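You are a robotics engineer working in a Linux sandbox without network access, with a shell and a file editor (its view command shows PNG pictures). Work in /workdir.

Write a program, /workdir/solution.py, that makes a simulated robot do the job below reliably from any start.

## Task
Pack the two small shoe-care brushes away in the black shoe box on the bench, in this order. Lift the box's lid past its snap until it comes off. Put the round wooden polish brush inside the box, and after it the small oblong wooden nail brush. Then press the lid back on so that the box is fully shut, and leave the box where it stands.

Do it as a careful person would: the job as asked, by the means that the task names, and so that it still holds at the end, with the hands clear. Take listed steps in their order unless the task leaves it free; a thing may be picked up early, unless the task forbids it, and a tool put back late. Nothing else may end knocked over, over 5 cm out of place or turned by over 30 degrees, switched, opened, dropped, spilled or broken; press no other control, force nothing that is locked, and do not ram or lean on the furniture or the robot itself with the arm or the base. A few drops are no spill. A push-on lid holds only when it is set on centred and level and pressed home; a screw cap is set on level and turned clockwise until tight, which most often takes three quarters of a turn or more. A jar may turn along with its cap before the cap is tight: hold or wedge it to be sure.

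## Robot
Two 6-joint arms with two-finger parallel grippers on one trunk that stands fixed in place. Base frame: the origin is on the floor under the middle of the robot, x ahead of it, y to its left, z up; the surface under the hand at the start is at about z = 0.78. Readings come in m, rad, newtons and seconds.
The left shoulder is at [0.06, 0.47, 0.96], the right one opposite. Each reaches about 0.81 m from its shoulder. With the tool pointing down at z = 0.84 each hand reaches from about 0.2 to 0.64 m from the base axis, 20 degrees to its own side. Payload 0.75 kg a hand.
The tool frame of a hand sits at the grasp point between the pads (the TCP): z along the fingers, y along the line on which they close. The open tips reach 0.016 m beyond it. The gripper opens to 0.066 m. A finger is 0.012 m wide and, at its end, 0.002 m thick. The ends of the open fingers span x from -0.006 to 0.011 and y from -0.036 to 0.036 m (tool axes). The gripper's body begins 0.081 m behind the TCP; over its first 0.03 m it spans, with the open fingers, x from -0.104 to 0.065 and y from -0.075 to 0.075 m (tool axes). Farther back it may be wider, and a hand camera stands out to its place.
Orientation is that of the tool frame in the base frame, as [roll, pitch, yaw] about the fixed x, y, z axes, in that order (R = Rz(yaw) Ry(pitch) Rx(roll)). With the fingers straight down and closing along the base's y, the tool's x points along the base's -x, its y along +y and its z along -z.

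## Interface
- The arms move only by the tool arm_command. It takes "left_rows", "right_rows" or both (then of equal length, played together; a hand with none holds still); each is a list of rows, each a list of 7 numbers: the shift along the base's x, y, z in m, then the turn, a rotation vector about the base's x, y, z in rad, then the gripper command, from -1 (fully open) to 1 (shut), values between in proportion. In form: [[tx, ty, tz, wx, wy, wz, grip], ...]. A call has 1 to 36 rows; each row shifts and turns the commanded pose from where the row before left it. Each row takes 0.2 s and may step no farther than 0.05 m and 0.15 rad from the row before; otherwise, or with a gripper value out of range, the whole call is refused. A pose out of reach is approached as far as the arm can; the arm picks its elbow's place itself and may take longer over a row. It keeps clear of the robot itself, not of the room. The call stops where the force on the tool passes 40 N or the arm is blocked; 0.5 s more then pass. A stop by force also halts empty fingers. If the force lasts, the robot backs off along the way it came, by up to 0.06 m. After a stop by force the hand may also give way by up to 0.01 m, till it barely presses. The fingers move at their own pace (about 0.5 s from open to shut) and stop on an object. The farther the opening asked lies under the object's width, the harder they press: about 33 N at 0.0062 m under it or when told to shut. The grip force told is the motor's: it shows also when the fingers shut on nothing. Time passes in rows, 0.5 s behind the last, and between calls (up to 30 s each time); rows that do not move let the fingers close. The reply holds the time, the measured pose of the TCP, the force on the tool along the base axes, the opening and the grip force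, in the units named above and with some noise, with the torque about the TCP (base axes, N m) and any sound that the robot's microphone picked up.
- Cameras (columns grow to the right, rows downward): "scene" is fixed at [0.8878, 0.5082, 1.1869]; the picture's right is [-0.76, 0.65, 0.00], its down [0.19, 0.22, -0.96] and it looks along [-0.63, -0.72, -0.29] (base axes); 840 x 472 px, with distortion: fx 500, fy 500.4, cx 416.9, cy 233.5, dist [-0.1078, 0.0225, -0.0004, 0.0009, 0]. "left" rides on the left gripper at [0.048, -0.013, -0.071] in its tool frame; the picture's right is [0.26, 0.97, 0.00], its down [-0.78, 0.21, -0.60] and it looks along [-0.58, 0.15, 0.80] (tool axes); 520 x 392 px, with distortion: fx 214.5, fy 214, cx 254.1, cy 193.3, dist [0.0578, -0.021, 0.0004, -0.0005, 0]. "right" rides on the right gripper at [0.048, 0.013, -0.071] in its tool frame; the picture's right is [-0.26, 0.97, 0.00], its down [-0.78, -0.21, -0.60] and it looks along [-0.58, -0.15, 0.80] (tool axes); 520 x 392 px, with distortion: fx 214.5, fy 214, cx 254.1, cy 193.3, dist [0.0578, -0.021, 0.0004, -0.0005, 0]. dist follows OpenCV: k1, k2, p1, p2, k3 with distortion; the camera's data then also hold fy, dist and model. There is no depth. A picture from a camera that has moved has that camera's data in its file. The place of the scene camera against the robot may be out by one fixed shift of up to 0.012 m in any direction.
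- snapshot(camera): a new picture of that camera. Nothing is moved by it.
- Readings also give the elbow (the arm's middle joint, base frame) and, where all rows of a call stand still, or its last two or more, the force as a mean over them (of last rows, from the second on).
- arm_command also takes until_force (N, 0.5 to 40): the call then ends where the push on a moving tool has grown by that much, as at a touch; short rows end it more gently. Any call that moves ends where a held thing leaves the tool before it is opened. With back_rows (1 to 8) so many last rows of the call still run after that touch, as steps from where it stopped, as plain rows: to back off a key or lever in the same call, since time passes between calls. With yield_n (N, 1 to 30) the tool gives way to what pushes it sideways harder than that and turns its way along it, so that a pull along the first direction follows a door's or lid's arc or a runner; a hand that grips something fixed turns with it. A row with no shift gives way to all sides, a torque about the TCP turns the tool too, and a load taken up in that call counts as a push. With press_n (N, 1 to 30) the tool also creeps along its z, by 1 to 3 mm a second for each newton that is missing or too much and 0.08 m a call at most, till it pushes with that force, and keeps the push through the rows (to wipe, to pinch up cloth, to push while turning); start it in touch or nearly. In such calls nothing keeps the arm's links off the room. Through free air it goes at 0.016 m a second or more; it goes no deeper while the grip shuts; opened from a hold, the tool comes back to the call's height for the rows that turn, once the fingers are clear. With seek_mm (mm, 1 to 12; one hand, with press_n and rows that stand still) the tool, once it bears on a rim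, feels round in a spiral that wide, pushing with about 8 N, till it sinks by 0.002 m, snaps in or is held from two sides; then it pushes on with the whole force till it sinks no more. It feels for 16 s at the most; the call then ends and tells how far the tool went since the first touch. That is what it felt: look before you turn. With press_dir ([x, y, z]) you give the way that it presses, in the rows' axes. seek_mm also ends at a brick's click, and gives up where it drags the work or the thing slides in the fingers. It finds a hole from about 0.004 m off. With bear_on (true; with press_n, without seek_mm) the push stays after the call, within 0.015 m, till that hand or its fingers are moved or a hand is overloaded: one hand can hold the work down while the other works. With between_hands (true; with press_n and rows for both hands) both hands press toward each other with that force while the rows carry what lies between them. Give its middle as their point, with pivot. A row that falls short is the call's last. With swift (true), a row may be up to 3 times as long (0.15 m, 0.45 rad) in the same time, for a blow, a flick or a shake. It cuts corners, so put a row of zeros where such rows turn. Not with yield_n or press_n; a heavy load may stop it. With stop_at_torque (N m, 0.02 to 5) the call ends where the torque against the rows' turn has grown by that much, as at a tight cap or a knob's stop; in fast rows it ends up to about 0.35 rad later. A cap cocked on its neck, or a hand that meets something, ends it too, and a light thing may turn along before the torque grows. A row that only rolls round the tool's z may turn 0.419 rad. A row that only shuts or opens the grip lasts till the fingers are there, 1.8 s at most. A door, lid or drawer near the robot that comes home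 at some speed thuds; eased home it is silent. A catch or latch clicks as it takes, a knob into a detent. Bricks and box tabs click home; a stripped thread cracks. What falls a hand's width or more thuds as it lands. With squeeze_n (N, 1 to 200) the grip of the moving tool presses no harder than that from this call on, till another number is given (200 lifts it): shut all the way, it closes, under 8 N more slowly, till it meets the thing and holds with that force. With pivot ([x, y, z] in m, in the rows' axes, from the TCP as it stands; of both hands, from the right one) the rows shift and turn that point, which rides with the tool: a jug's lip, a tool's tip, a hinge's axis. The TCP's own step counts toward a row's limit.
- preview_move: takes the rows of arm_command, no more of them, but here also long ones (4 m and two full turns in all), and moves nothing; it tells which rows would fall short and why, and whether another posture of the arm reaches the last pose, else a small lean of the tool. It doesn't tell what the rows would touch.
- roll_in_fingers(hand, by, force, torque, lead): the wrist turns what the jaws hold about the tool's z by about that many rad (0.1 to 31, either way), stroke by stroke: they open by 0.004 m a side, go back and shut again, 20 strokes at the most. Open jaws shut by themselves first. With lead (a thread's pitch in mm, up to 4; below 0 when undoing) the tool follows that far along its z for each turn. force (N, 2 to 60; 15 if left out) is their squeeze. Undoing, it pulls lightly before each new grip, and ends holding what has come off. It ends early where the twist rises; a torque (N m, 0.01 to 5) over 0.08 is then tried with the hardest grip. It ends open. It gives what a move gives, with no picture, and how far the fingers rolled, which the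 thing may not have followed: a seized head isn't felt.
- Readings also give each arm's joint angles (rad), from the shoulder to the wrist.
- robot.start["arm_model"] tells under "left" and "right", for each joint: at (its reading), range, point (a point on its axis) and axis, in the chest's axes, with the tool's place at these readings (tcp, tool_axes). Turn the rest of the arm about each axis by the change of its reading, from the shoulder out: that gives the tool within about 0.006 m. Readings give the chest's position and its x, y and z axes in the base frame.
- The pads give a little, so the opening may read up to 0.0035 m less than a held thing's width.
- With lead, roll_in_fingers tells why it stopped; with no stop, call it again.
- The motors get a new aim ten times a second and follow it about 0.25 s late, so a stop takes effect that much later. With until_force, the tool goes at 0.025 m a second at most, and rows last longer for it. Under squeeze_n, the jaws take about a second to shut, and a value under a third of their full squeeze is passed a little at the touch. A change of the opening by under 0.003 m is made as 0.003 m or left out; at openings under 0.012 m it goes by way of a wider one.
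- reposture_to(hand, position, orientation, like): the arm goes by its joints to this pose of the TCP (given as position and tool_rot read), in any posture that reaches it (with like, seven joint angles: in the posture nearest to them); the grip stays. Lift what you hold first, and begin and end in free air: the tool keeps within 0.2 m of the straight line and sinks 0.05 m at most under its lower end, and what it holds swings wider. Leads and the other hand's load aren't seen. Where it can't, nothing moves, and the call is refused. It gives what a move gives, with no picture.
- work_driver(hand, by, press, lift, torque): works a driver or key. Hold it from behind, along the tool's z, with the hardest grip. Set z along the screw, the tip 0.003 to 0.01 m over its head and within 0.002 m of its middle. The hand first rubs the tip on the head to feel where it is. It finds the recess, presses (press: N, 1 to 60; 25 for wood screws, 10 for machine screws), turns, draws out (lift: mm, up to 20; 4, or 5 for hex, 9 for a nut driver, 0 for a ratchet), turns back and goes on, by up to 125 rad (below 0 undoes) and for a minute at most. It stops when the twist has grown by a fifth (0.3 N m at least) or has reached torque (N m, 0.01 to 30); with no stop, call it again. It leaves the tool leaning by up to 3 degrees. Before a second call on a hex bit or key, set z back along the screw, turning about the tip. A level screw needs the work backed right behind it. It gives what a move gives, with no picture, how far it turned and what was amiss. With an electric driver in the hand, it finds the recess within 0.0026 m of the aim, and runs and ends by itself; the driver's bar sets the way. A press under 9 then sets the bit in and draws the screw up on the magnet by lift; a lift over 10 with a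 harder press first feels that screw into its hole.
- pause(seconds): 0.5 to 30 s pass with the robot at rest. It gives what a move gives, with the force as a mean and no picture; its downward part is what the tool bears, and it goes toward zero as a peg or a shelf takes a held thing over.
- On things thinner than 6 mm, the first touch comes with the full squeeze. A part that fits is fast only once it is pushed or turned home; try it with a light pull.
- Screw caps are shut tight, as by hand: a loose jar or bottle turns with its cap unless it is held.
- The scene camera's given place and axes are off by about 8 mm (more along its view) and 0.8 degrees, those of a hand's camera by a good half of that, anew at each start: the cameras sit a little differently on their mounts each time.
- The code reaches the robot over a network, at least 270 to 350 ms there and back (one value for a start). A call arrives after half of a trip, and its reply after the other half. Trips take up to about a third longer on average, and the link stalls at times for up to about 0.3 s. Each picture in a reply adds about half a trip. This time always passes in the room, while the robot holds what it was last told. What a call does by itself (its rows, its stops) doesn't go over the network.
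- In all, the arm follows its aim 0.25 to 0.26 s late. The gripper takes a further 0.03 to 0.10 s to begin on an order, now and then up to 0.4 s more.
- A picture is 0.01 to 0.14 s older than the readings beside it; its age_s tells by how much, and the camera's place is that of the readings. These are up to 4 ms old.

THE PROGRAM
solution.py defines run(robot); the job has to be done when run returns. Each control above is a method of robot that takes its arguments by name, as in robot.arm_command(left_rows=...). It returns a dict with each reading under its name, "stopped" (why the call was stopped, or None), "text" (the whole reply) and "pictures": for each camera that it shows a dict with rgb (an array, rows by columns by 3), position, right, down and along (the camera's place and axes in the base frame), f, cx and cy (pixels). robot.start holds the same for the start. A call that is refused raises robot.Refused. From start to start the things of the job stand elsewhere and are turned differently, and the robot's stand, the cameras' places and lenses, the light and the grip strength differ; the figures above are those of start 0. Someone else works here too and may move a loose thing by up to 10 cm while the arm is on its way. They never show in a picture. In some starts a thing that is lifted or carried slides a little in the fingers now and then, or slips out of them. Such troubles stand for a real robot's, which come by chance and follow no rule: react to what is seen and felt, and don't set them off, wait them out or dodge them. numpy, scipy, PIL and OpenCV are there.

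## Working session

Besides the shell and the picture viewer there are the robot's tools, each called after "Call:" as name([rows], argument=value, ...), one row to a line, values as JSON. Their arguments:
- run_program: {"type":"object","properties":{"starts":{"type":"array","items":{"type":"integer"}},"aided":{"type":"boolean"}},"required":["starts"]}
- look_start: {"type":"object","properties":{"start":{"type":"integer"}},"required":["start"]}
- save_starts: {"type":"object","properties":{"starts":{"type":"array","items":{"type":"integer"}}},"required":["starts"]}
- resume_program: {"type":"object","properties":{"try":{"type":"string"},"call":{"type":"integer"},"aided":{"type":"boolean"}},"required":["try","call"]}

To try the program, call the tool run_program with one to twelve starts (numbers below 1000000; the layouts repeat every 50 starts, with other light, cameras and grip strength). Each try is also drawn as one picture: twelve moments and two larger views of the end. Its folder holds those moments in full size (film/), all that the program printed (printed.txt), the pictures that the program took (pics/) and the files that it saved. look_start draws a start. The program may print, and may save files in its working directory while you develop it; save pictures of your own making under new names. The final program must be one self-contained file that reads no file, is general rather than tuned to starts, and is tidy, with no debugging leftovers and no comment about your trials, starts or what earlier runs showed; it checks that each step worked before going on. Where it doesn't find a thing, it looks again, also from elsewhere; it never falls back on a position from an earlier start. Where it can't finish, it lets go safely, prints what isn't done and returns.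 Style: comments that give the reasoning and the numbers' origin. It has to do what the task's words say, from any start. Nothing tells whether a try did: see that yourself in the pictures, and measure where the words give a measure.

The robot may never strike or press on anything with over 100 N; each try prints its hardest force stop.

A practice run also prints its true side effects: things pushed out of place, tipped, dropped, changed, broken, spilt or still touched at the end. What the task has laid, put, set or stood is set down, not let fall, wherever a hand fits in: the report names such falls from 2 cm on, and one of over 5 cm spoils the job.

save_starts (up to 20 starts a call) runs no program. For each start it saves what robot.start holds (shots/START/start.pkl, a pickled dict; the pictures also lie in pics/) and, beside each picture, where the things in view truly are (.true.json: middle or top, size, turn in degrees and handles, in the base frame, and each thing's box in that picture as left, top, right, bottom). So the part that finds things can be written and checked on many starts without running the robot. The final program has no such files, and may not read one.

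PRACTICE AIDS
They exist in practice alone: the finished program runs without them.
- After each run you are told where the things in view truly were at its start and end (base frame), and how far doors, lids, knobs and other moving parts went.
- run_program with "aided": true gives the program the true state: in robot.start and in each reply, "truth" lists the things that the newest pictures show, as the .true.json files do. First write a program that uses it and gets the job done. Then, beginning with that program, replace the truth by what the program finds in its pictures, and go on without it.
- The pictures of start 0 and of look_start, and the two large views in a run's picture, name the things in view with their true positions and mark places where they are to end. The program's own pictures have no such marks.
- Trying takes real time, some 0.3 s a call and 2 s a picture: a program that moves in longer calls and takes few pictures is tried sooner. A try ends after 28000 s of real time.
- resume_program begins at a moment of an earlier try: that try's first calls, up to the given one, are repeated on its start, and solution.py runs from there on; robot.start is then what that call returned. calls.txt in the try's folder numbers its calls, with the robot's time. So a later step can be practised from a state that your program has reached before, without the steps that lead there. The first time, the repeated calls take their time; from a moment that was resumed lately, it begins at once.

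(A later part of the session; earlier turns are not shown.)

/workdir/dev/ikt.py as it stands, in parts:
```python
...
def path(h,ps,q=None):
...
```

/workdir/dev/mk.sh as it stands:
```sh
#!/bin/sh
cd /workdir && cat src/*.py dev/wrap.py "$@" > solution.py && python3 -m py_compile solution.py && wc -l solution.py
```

```bash
cd /workdir; ls runs/043_start20 runs/043_start20/film; ls runs/043_start20/pics | tr '\n' ' ' | sed 's/[0-9]*_[a-z]*\.json //g'; echo; tail -22 runs/043_start20/calls.txt | cut -c1-200; cat dev/mont.py
```

```text
runs/043_start20:
calls.txt
film
film.png
pics
printed.txt
solution.py

runs/043_start20/film:
00_0s.png
01_23s.png
02_41s.png
03_57s.png
04_74s.png
05_94s.png
06_106s.png
07_131s.png
08_155s.png
09_196s.png
10_238s.png
11_276s.png
000_left.png 000_right.png 000_scene.png 002_left.png 003_right.png 006_left.png 007_right.png 009_left.png 010_right.png 029_left.png 030_right.png 032_left.png 033_right.png 038_left.png 039_right.png 044_left.png 045_right.png 063_left.png 064_right.png 066_left.png 067_right.png 071_left.png 072_right.png 084_left.png 085_right.png 087_left.png 090_left.png 093_left.png 096_left.png 098_left.png 106_left.png 107_right.png 115_left.png 118_left.png 120_left.png 123_left.png 125_left.png 131_left.png 132_right.png 143_left.png 146_left.png 147_right.png 149_left.png 150_right.png 160_left.png 161_right.png 170_left.png 171_right.png 
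120 228.5 s arm_command
121 228.8 s snapshot
122 229.3 s snapshot
123 231.2 s arm_command
124 232.2 s arm_command
125 237.9 s arm_command
126 242.4 s arm_command
127 244.0 s arm_command
128 245.5 s arm_command
129 250.5 s arm_command
130 250.9 s snapshot
131 251.3 s snapshot
132 256.8 s arm_command
133 259.2 s arm_command
134 261.2 s arm_command
135 263.3 s arm_command
136 265.3 s arm_command
137 267.2 s arm_command
138 272.1 s arm_command
139 272.4 s snapshot
140 272.9 s snapshot
141 275.5 s arm_command
import sys,cv2,numpy as np
# usage: mont.py cols scale files...
cols=int(sys.argv[1]); sc=float(sys.argv[2]); ims=[]
for f in sys.argv[3:]:
    im=cv2.imread(f); im=(255*(im/255.)**0.65).astype(np.uint8)
    if im.shape[1]!=520:
        im=cv2.resize(im,(520,int(520*im.shape[0]/im.shape[1])),interpolation=cv2.INTER_AREA); im=np.vstack([im,np.zeros((392,520,3),np.uint8)])[:392]
    im=cv2.resize(im,None,fx=sc,fy=sc,interpolation=cv2.INTER_CUBIC if sc>1 else cv2.INTER_AREA)
    cv2.putText(im,f.split('/')[-1],(4,16),0,0.5,(0,255,255),1); ims.append(im)
while len(ims)%cols: ims.append(ims[0]*0)
cv2.imwrite('/workdir/dev/o.png',np.vstack([np.hstack(ims[i:i+cols]) for i in range(0,len(ims),cols)]))
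```

View /workdir/runs/043_start20/film.png

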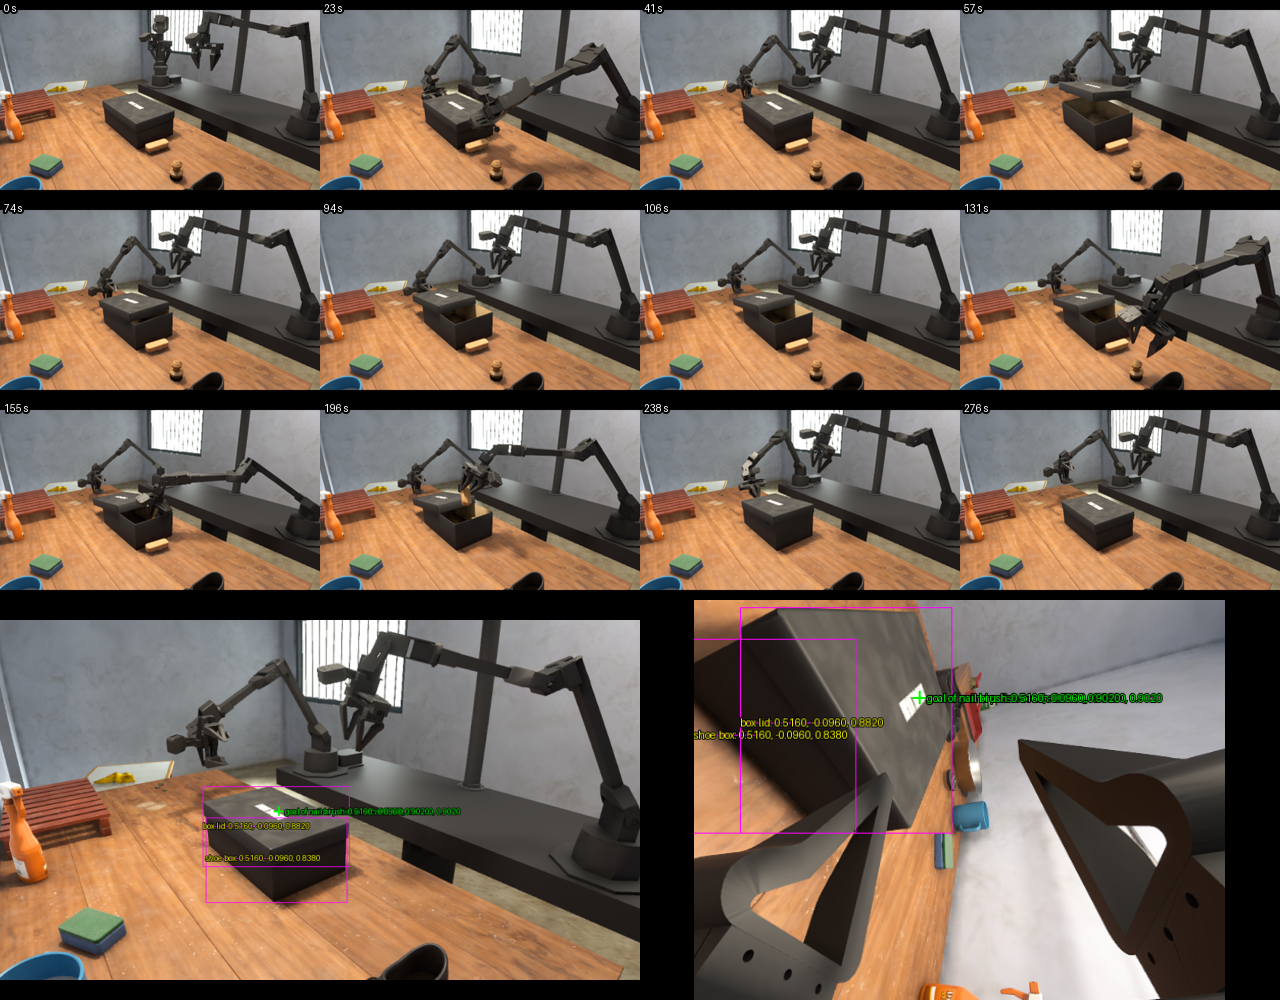

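```bash
cd /workdir; cat > dev/inbox.py <<'EOF'
# the last lone left picture of each try (the look into the box)
import sys,glob,os,cv2,numpy as np
ims=[]
for d in sorted(glob.glob('/workdir/runs/%s_start*'%sys.argv[1])):
    P=sorted(os.path.basename(f) for f in glob.glob(d+'/pics/*.png'))
    lone=[p for p in P if 'left' in p and '%03d_right.png'%(int(p[:3])+1) not in P and int(p[:3])]
    im=cv2.imread(d+'/pics/'+lone[-1]); im=(255*(im/255.)**0.6).astype(np.uint8)
    im=cv2.resize(im,None,fx=.75,fy=.75,interpolation=cv2.INTER_AREA)
    cv2.putText(im,d.split('_')[-1],(4,16),0,0.55,(0,255,255),1); ims.append(im)
while len(ims)%4: ims.append(ims[0]*0)
cv2.imwrite('/workdir/dev/o.png',np.vstack([np.hstack(ims[i:i+4]) for i in range(0,len(ims),4)]))
EOF
python3 dev/inbox.py 043
```

```text
(no output)
```

View /workdir/dev/o.png

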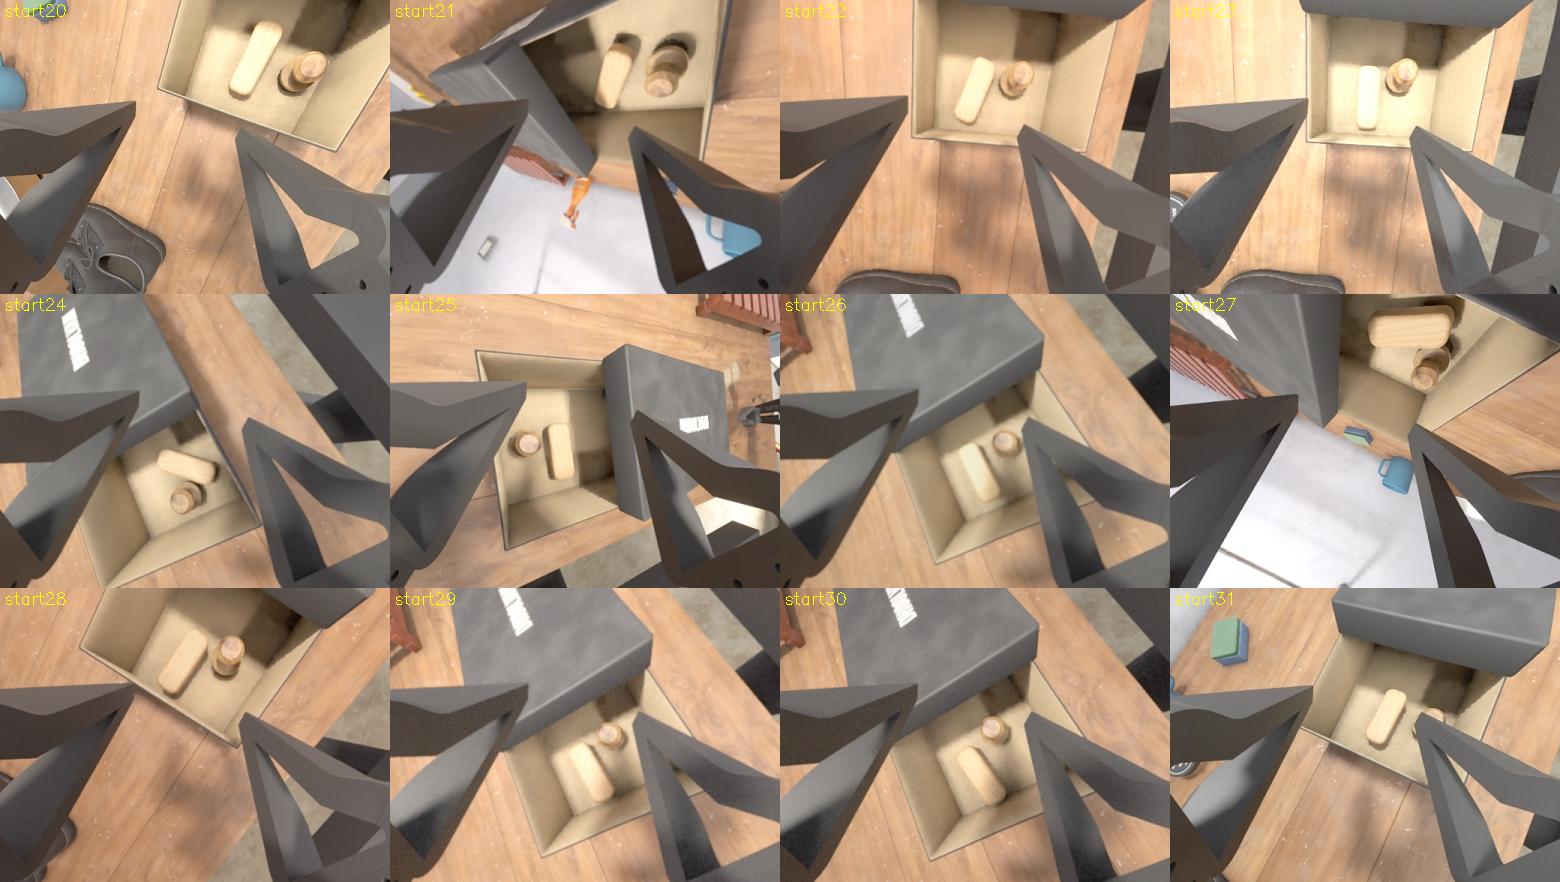

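Call:
run_program(starts=[32,33,34,35,36,37,38,39,40,41,42,43])

```text
start 32: the program ran to its end; ended at 283 s after 136 calls; force stops 0; side effects: nail brush was let fall 2 cm into its place; picture: runs/044_start32/film.png
truly, at the start (base frame, m): shoe box middle [0.46, -0.15, 0.838], turned -90.0 degrees; round polish brush middle [0.551, 0.083, 0.811], turned -39.0 degrees; nail brush middle [0.493, 0.191, 0.797], turned -34.0 degrees; box lid middle [0.46, -0.15, 0.882], turned -90.0 degrees
truly, at the end (base frame, m): shoe box middle [0.456, -0.152, 0.838], turned -90.0 degrees; box lid middle [0.456, -0.152, 0.882], turned -90.0 degrees
Done.

start 33: the program ran to its end; ended at 294 s after 143 calls; force stops 0; side effects: none; picture: runs/044_start33/film.png
truly, at the start (base frame, m): shoe box middle [0.51, -0.1, 0.838], turned -90.0 degrees; round polish brush middle [0.593, 0.166, 0.811], turned -99.0 degrees; nail brush middle [0.369, 0.185, 0.797], turned 27.0 degrees; box lid middle [0.51, -0.1, 0.882], turned -90.0 degrees
truly, at the end (base frame, m): shoe box middle [0.517, -0.089, 0.838], turned -89.0 degrees; box lid middle [0.517, -0.089, 0.882], turned -89.0 degrees
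truly, parts that move: right bench drawer slides from 0 (shut) to 320 (open) mm: 0 at the start, 0 to 0 on the way, 0 at the end; left bench drawer slides from 0 (shut) to 320 (open) mm: 0 at the start, 0 to 0 on the way, 0 at the end
Setback: the nail brush is not where it was
Done.

start 34: the program ran to its end; ended at 281 s after 134 calls; force stops 0; side effects: none; picture: runs/044_start34/film.png
truly, at the start (base frame, m): shoe box middle [0.46, -0.1, 0.838], turned -90.0 degrees; round polish brush middle [0.556, 0.107, 0.811], turned 82.0 degrees; nail brush middle [0.265, 0.104, 0.797], turned -113.0 degrees; box lid middle [0.46, -0.1, 0.882], turned -90.0 degrees
truly, at the end (base frame, m): shoe box middle [0.464, -0.094, 0.838], turned -90.0 degrees; box lid middle [0.464, -0.094, 0.882], turned -90.0 degrees
truly, parts that move: left bench drawer slides from 0 (shut) to 320 (open) mm: 0 at the start, 0 to 0 on the way, 0 at the end
Done.

start 35: the program ran to its end; ended at 348 s after 172 calls; force stops 0; side effects: none; picture: runs/044_start35/film.png
truly, at the start (base frame, m): shoe box middle [0.46, -0.05, 0.838], turned -90.0 degrees; round polish brush middle [0.581, 0.167, 0.811], turned -126.0 degrees; nail brush middle [0.278, 0.19, 0.797], turned 97.0 degrees; box lid middle [0.46, -0.05, 0.882], turned -90.0 degrees
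truly, at the end (base frame, m): shoe box middle [0.456, -0.044, 0.838], turned -85.0 degrees; box lid middle [0.456, -0.044, 0.882], turned -85.0 degrees
truly, parts that move: left bench drawer slides from 0 (shut) to 320 (open) mm: 0 at the start, 0 to 0 on the way, 0 at the end
Setback: the round polish brush is not where it was
Done.

start 36: the program ran to its end; ended at 287 s after 140 calls; force stops 0; side effects: nail brush was let fall 3 cm into its place; picture: runs/044_start36/film.png
truly, at the start (base frame, m): shoe box middle [0.51, -0.1, 0.838], turned -90.0 degrees; round polish brush middle [0.594, 0.101, 0.811], turned 42.0 degrees; nail brush middle [0.482, 0.157, 0.797], turned 117.0 degrees; box lid middle [0.51, -0.1, 0.882], turned -90.0 degrees
truly, at the end (base frame, m): shoe box middle [0.512, -0.104, 0.838], turned -90.0 degrees; box lid middle [0.512, -0.104, 0.882], turned -90.0 degrees
truly, parts that move: left bench drawer slides from 0 (shut) to 320 (open) mm: 0 at the start, 0 to 0 on the way, 0 at the end
Done.

start 37: the program ran to its end; ended at 269 s after 143 calls; force stops 0; side effects: none; picture: runs/044_start37/film.png
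truly, at the start (base frame, m): shoe box middle [0.46, -0.1, 0.838], turned -90.0 degrees; round polish brush middle [0.523, 0.189, 0.811], turned 59.0 degrees; nail brush middle [0.303, 0.1, 0.797], turned 110.0 degrees; box lid middle [0.46, -0.1, 0.882], turned -90.0 degrees
truly, at the end (base frame, m): shoe box middle [0.462, -0.097, 0.838], turned -91.0 degrees; box lid middle [0.462, -0.097, 0.882], turned -91.0 degrees
Done.

start 38: the program ran to its end; ended at 273 s after 138 calls; force stops 0; side effects: none; picture: runs/044_start38/film.png
truly, at the start (base frame, m): shoe box middle [0.46, -0.1, 0.838], turned -90.0 degrees; round polish brush middle [0.559, 0.18, 0.811], turned -170.0 degrees; nail brush middle [0.341, 0.178, 0.797], turned 45.0 degrees; box lid middle [0.46, -0.1, 0.882], turned -90.0 degrees
truly, at the end (base frame, m): shoe box middle [0.462, -0.099, 0.838], turned -90.0 degrees; box lid middle [0.462, -0.099, 0.882], turned -90.0 degrees
truly, parts that move: left bench drawer slides from 0 (shut) to 320 (open) mm: 0 at the start, 0 to 0 on the way, 0 at the end
Done.

start 39: the program ran to its end; ended at 275 s after 137 calls; force stops 0; side effects: none; picture: runs/044_start39/film.png
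truly, at the start (base frame, m): shoe box middle [0.46, -0.1, 0.838], turned -90.0 degrees; round polish brush middle [0.571, 0.195, 0.811], turned 146.0 degrees; nail brush middle [0.309, 0.108, 0.797], turned 5.0 degrees; box lid middle [0.46, -0.1, 0.882], turned -90.0 degrees
truly, at the end (base frame, m): shoe box middle [0.469, -0.095, 0.838], turned -90.0 degrees; box lid middle [0.469, -0.095, 0.882], turned -90.0 degrees
Done.

start 40: the program ran to its end; ended at 278 s after 136 calls; force stops 0; side effects: none; picture: runs/044_start40/film.png
truly, at the start (base frame, m): shoe box middle [0.46, -0.1, 0.838], turned -90.0 degrees; round polish brush middle [0.538, 0.195, 0.811], turned 23.0 degrees; nail brush middle [0.332, 0.102, 0.797], turned 9.0 degrees; box lid middle [0.46, -0.1, 0.882], turned -90.0 degrees
truly, at the end (base frame, m): shoe box middle [0.465, -0.093, 0.838], turned -91.0 degrees; box lid middle [0.465, -0.093, 0.882], turned -91.0 degrees
truly, parts that move: left bench drawer slides from 0 (shut) to 320 (open) mm: 0 at the start, 0 to 0 on the way, 0 at the end
Done.

start 41: the program ran to its end; ended at 318 s after 153 calls; force stops 0; side effects: none; picture: runs/044_start41/film.png
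truly, at the start (base frame, m): shoe box middle [0.46, -0.15, 0.838], turned -90.0 degrees; round polish brush middle [0.547, 0.113, 0.811], turned 29.0 degrees; nail brush middle [0.306, 0.105, 0.797], turned 12.0 degrees; box lid middle [0.46, -0.15, 0.882], turned -90.0 degrees
truly, at the end (base frame, m): shoe box middle [0.462, -0.144, 0.838], turned -91.0 degrees; box lid middle [0.462, -0.144, 0.882], turned -91.0 degrees
truly, parts that move: left bench drawer slides from 0 (shut) to 320 (open) mm: 0 at the start, 0 to 0 on the way, 0 at the end
Setback: the round polish brush is not where it was
Done.

start 42: the program ran to its end; ended at 291 s after 138 calls; force stops 0; side effects: none; picture: runs/044_start42/film.png
truly, at the start (base frame, m): shoe box middle [0.46, -0.15, 0.838], turned -90.0 degrees; round polish brush middle [0.538, 0.078, 0.811], turned -124.0 degrees; nail brush middle [0.44, 0.218, 0.797], turned -69.0 degrees; box lid middle [0.46, -0.15, 0.882], turned -90.0 degrees
truly, at the end (base frame, m): shoe box middle [0.457, -0.15, 0.838], turned -90.0 degrees; box lid middle [0.457, -0.15, 0.882], turned -90.0 degrees
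Done.

start 43: the program ran to its end; ended at 277 s after 135 calls; force stops 0; side effects: none; picture: runs/044_start43/film.png
truly, at the start (base frame, m): shoe box middle [0.46, -0.1, 0.838], turned -90.0 degrees; round polish brush middle [0.64, 0.123, 0.811], turned 113.0 degrees; nail brush middle [0.464, 0.198, 0.797], turned 105.0 degrees; box lid middle [0.46, -0.1, 0.882], turned -90.0 degrees
truly, at the end (base frame, m): shoe box middle [0.467, -0.094, 0.838], turned -89.0 degrees; box lid middle [0.467, -0.094, 0.882], turned -89.0 degrees
Done.
```

```bash
cd /workdir; python3 dev/inbox.py 044
```

```text
(no output)
```

View /workdir/dev/o.png

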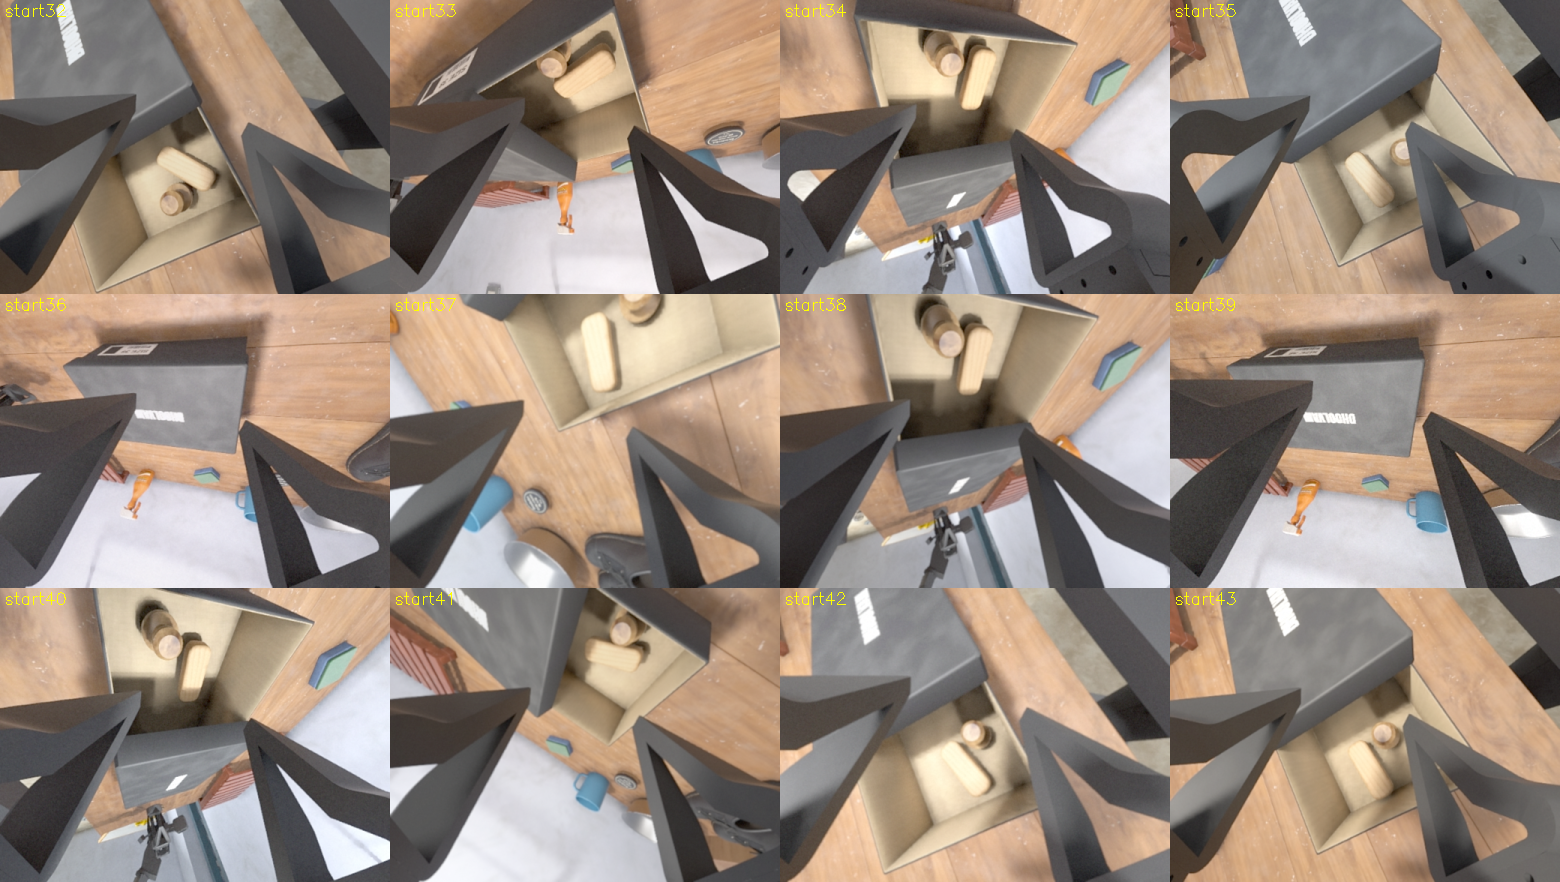

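View /workdir/runs/044_start35/film.png

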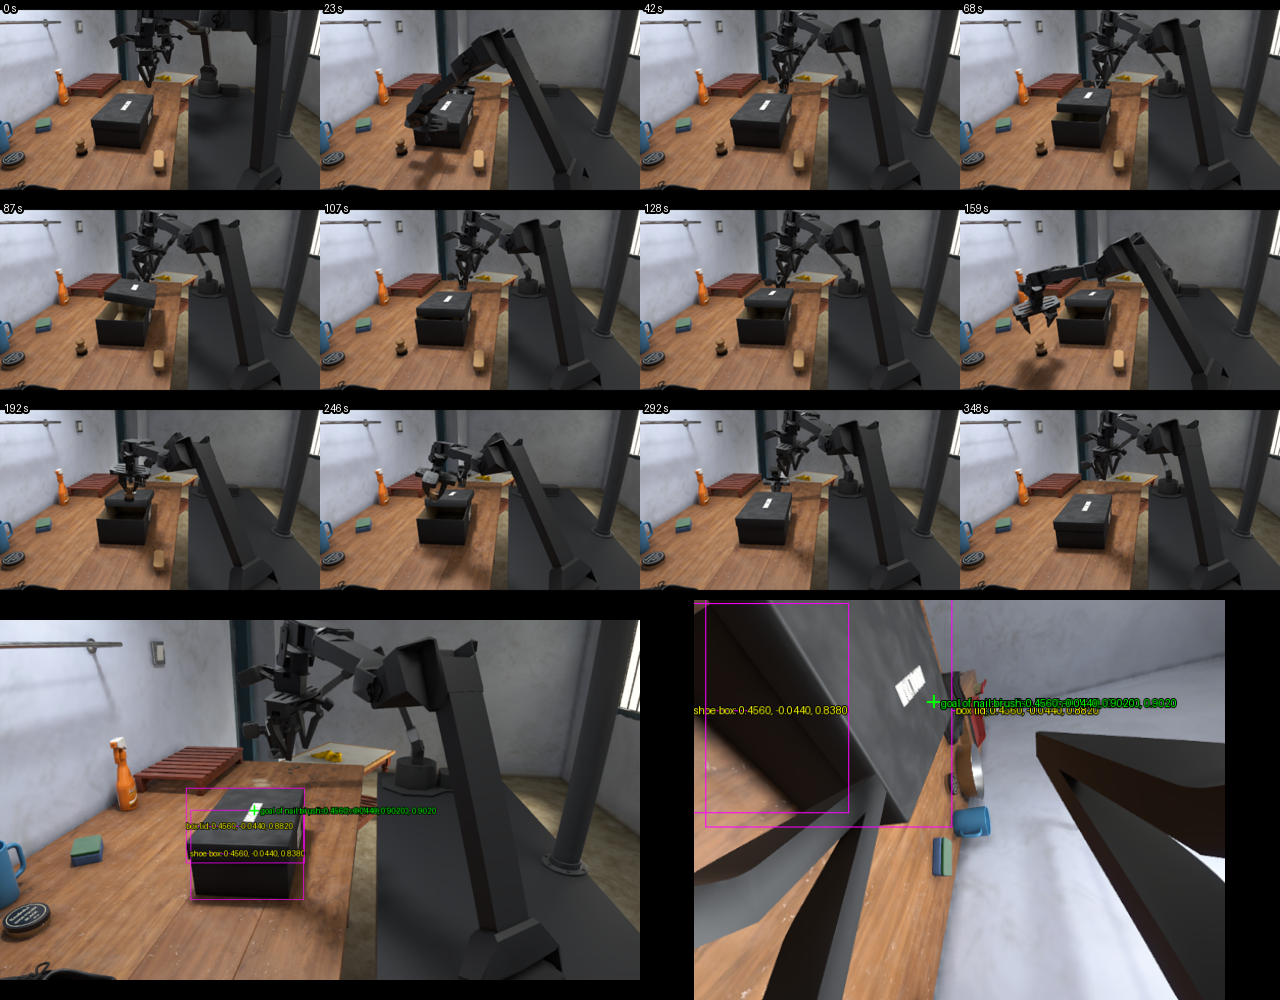

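```bash
cd /workdir; for s in 35 36 39; do ls runs/044_start$s/pics | grep png | sed 's/_left.png/L/; s/_right.png/R/' | tr '\n' ' '; echo; done
```

```text
000L 000R 000_scene.png 002L 003R 006L 007R 009L 010R 029L 030R 032L 033R 037L 038R 043L 044R 053L 054R 063L 064R 081L 082R 085L 086R 090L 092R 103L 104R 107L 109L 112L 114L 117L 119L 122L 128L 129R 138L 141L 143L 146L 148L 155L 156R 166L 168L 169R 172L 173R 183L 184R 194L 195R 198L 199R 204L 205R 
000L 000R 000_scene.png 002L 003R 006L 007R 009L 010R 029L 030R 033L 034R 040L 041R 046L 047R 064L 065R 068L 069R 072L 074R 085L 087R 089L 092L 094L 097L 103L 104R 114L 117L 119L 122L 124L 130L 131R 141L 144L 145R 147L 148R 157L 159R 169L 170R 
000L 000R 000_scene.png 002L 003R 006L 007R 009L 010R 029L 030R 032L 033R 038L 039R 044L 045R 063L 064R 066L 067R 071L 072R 084L 085R 087L 090L 093L 095L 101L 102R 111L 114L 116L 120L 122L 128L 129R 140L 142L 143R 146L 147R 156L 157R 165L 167R 
```

```bash
cd /workdir; python3 dev/mont.py 3 0.8 runs/044_start36/pics/141_left.png runs/044_start39/pics/140_left.png runs/044_start35/pics/043_left.png runs/044_start35/pics/053_left.png runs/044_start35/pics/063_left.png runs/044_start35/pics/081_left.png; sed -n 30,62p runs/044_start35/calls.txt | awk '{printf "%s:%s:%s ", $1,$2,substr($4,1,3)}'
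```

```text
30:49.9:sna 31:50.5:sna 32:52.4:arm 33:54.9:arm 34:57.0:arm 35:57.4:sna 36:57.9:sna 37:59.6:arm 38:61.9:arm 39:64.0:arm 40:66.5:arm 41:68.2:arm 42:70.4:arm 43:70.8:sna 44:71.3:sna 45:72.9:arm 46:75.2:arm 47:77.1:arm 48:79.6:arm 49:81.1:arm 50:83.3:arm 51:83.7:sna 52:84.2:sna 53:86.1:arm 54:87.2:arm 55:89.5:arm 56:91.4:arm 57:93.8:arm 58:95.3:arm 59:96.9:arm 60:99.8:arm 61:101.2:arm 62:103.0:arm 
```

View /workdir/dev/o.png

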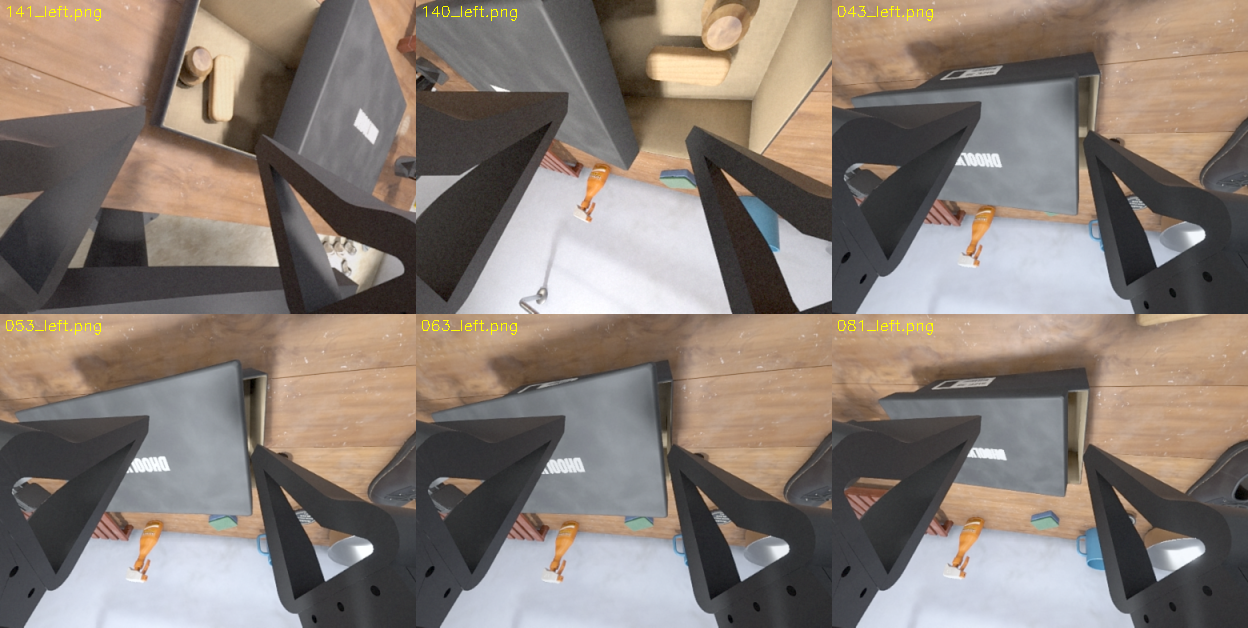

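Call:
run_program(starts=[44,45,46,47,48,49])

```text
start 44: the program ran to its end; ended at 304 s after 150 calls; force stops 0; side effects: none; picture: runs/045_start44/film.png
truly, at the start (base frame, m): shoe box middle [0.51, -0.1, 0.838], turned -90.0 degrees; round polish brush middle [0.639, 0.173, 0.811], turned -170.0 degrees; nail brush middle [0.382, 0.187, 0.797], turned -77.0 degrees; box lid middle [0.51, -0.1, 0.882], turned -90.0 degrees
truly, at the end (base frame, m): shoe box middle [0.52, -0.094, 0.838], turned -90.0 degrees; box lid middle [0.52, -0.094, 0.882], turned -90.0 degrees
truly, parts that move: left bench drawer slides from 0 (shut) to 320 (open) mm: 0 at the start, 0 to 0 on the way, 0 at the end; right bench drawer slides from 0 (shut) to 320 (open) mm: 0 at the start, 0 to 0 on the way, 0 at the end
Setback: the round polish brush is not where it was
Done.

start 45: the program ran to its end; ended at 304 s after 147 calls; force stops 0; side effects: none; picture: runs/045_start45/film.png
truly, at the start (base frame, m): shoe box middle [0.46, -0.05, 0.838], turned -90.0 degrees; round polish brush middle [0.485, 0.217, 0.811], turned -25.0 degrees; nail brush middle [0.356, 0.287, 0.797], turned -2.0 degrees; box lid middle [0.46, -0.05, 0.882], turned -90.0 degrees
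truly, at the end (base frame, m): shoe box middle [0.454, -0.055, 0.838], turned -88.0 degrees; box lid middle [0.454, -0.055, 0.882], turned -88.0 degrees
Setback: the round polish brush is not where it was
Done.

start 46: the program ran to its end; ended at 289 s after 143 calls; force stops 0; side effects: none; picture: runs/045_start46/film.png
truly, at the start (base frame, m): shoe box middle [0.46, -0.1, 0.838], turned -90.0 degrees; round polish brush middle [0.56, 0.241, 0.811], turned -49.0 degrees; nail brush middle [0.413, 0.158, 0.797], turned 99.0 degrees; box lid middle [0.46, -0.1, 0.882], turned -90.0 degrees
truly, at the end (base frame, m): shoe box middle [0.465, -0.092, 0.838], turned -90.0 degrees; box lid middle [0.465, -0.092, 0.882], turned -90.0 degrees
Done.

start 47: the program ran to its end; ended at 278 s after 134 calls; force stops 0; side effects: none; picture: runs/045_start47/film.png
truly, at the start (base frame, m): shoe box middle [0.46, -0.1, 0.838], turned -90.0 degrees; round polish brush middle [0.628, 0.156, 0.811], turned -165.0 degrees; nail brush middle [0.416, 0.274, 0.797], turned 139.0 degrees; box lid middle [0.46, -0.1, 0.882], turned -90.0 degrees
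truly, at the end (base frame, m): shoe box middle [0.463, -0.096, 0.838], turned -90.0 degrees; box lid middle [0.463, -0.096, 0.882], turned -90.0 degrees
truly, parts that move: left bench drawer slides from 0 (shut) to 320 (open) mm: 0 at the start, 0 to 0 on the way, 0 at the end
Done.

start 48: the program ran to its end; ended at 312 s after 150 calls; force stops 0; side effects: none; picture: runs/045_start48/film.png
truly, at the start (base frame, m): shoe box middle [0.46, -0.15, 0.838], turned -90.0 degrees; round polish brush middle [0.568, 0.05, 0.811], turned 31.0 degrees; nail brush middle [0.395, 0.161, 0.797], turned 145.0 degrees; box lid middle [0.46, -0.15, 0.882], turned -90.0 degrees
truly, at the end (base frame, m): shoe box middle [0.459, -0.149, 0.838], turned -90.0 degrees; box lid middle [0.459, -0.149, 0.882], turned -90.0 degrees
Setback: the nail brush is not where it was
Done.

start 49: the program ran to its end; ended at 424 s after 187 calls; force stops 1, the hardest at 40 N; side effects: none; picture: runs/045_start49/film.png
truly, at the start (base frame, m): shoe box middle [0.46, -0.15, 0.838], turned -90.0 degrees; round polish brush middle [0.563, 0.145, 0.811], turned 47.0 degrees; nail brush middle [0.435, 0.187, 0.797], turned -138.0 degrees; box lid middle [0.46, -0.15, 0.882], turned -90.0 degrees
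truly, at the end (base frame, m): shoe box middle [0.449, -0.143, 0.838], turned -91.0 degrees; box lid middle [0.449, -0.143, 0.882], turned -91.0 degrees
truly, parts that move: left bench drawer slides from 0 (shut) to 320 (open) mm: 0 at the start, 0 to 0 on the way, 0 at the end
Setback: the round polish brush is not where it was
Setback: stopped in row 1 (left hand): the force on the tool passed its limit at 40 N (the readings are from after the stop)
Done.
```

```bash
cd /workdir; sed -i "s/'%03d_right.png'%(int(p\[:3\])+1) not in P/not {'%03d_right.png'%(int(p[:3])+k) for k in (1,2)}\&set(P)/" dev/inbox.py; python3 dev/inbox.py 045;  ls runs/045_start49/pics | grep png | sed 's/_left.png/L/; s/_right.png/R/' | tr '\n' ' '; sed -n 72,170p runs/045_start49/calls.txt | awk '{printf "%s:%d:%s ", $1,$2,substr($4,1,1)}'
```

```text
000L 000R 000_scene.png 002L 003R 006L 007R 009L 010R 029L 030R 032L 033R 037L 038R 043L 044R 061L 062R 065L 066R 070L 071R 083L 084R 087L 088R 093L 094R 105L 106R 108L 111L 113L 116L 119L 122L 124L 130L 131R 142L 145L 147L 150L 152L 157L 159L 162L 164L 170L 171R 182L 184L 186L 187R 190L 191R 199L 200R 212L 213R 215L 216R 222L 223R 72:124:a 73:126:a 74:127:s 75:127:s 76:129:a 77:131:a 78:132:a 79:135:a 80:137:a 81:138:a 82:140:a 83:143:a 84:143:s 85:144:s 86:148:a 87:148:s 88:154:a 89:155:s 90:162:a 91:163:s 92:166:a 93:167:s 94:173:a 95:173:s 96:183:a 97:183:s 98:185:a 99:186:s 100:188:a 101:190:a 102:192:a 103:197:a 104:198:s 105:198:s 106:200:a 107:201:a 108:203:a 109:204:a 110:207:a 111:208:a 112:210:a 113:213:a 114:218:a 115:218:s 116:228:a 117:229:s 118:234:a 119:234:s 120:246:a 121:246:s 122:252:a 123:253:s 124:255:a 125:256:a 126:260:a 127:261:s 128:266:a 129:267:s 130:279:a 131:280:s 132:286:a 133:286:s 134:289:a 135:291:a 136:292:a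 137:298:a 138:298:s 139:299:s 140:300:a 141:302:a 142:303:a 143:306:a 144:308:a 145:310:a 146:312:a 147:321:a 148:322:a 149:323:s 150:327:a 151:327:s 152:336:a 153:336:s 154:337:s 155:343:a 156:344:s 157:344:s 158:346:a 159:352:a 160:357:a 161:358:a 162:360:a 163:365:a 164:366:s 165:366:s 166:372:a 167:375:a 168:377:a 169:379:a 170:381:a 
```

View /workdir/dev/o.png

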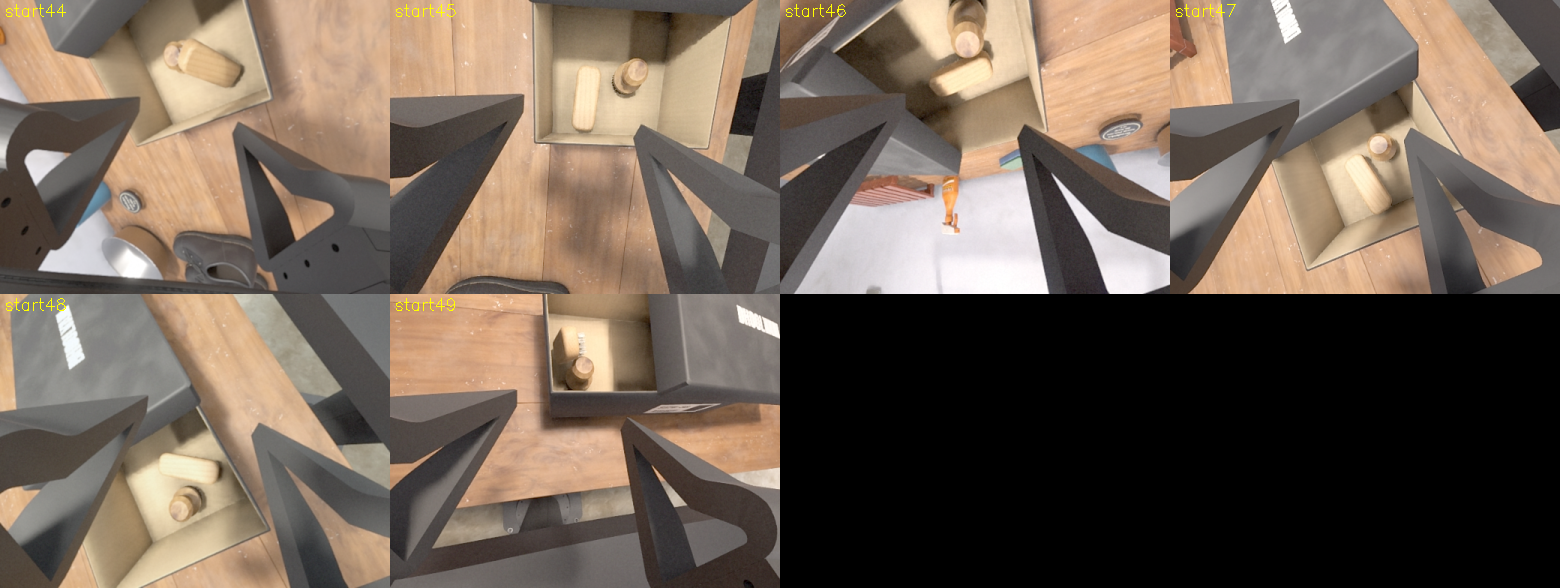

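View /workdir/runs/045_start49/film.png

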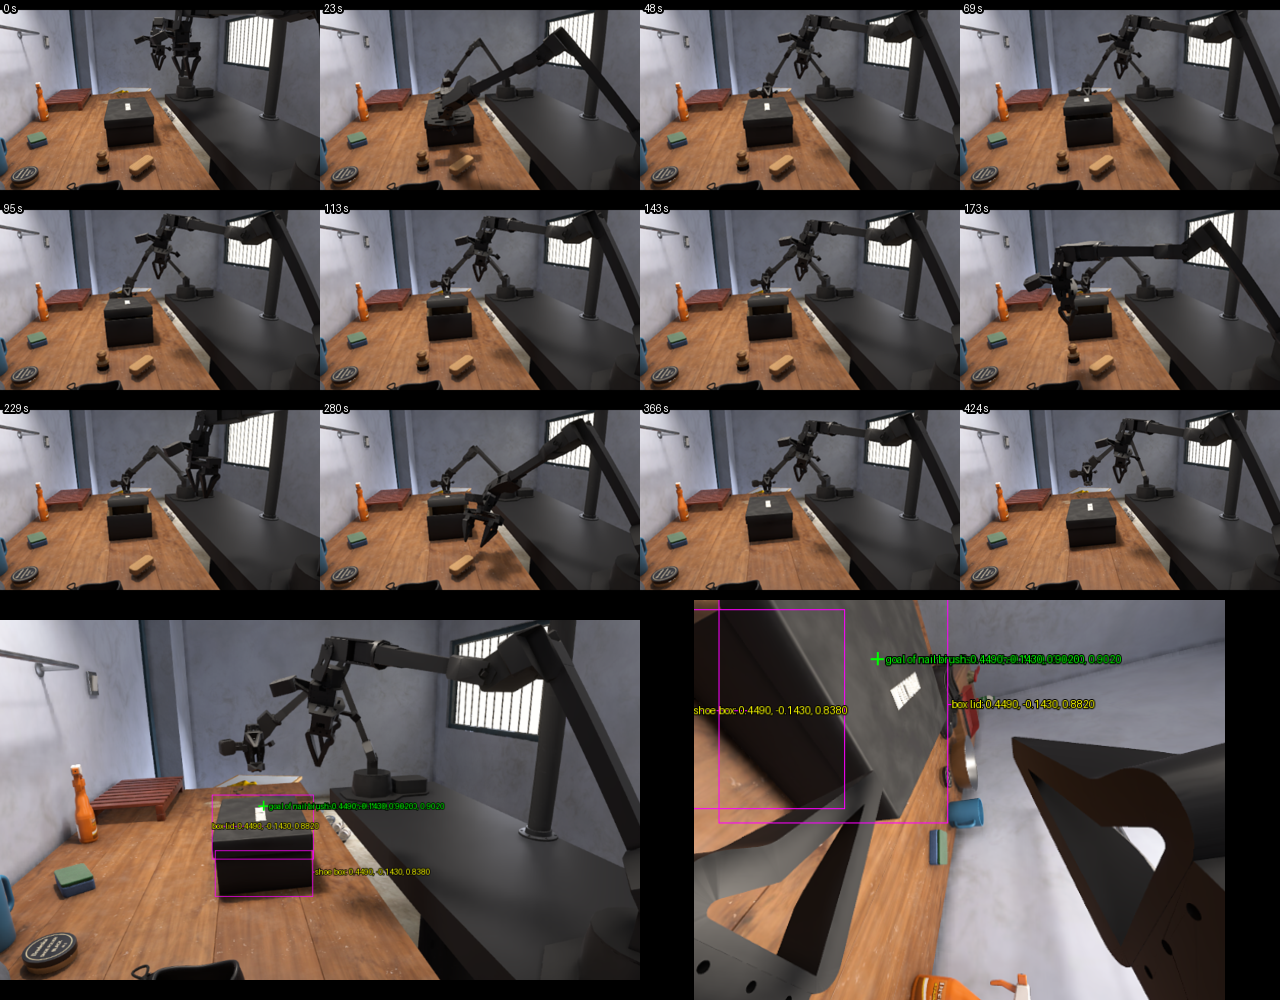

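```bash
cd /workdir; printf "\nKEEP = True\n" > dev/x_none.py; sh dev/mk.sh; df -h /workdir | tail -1; du -sh runs
```

```text
1925 solution.py
/dev/vda        252G   11G   71G  13% /
7.5G	runs
```

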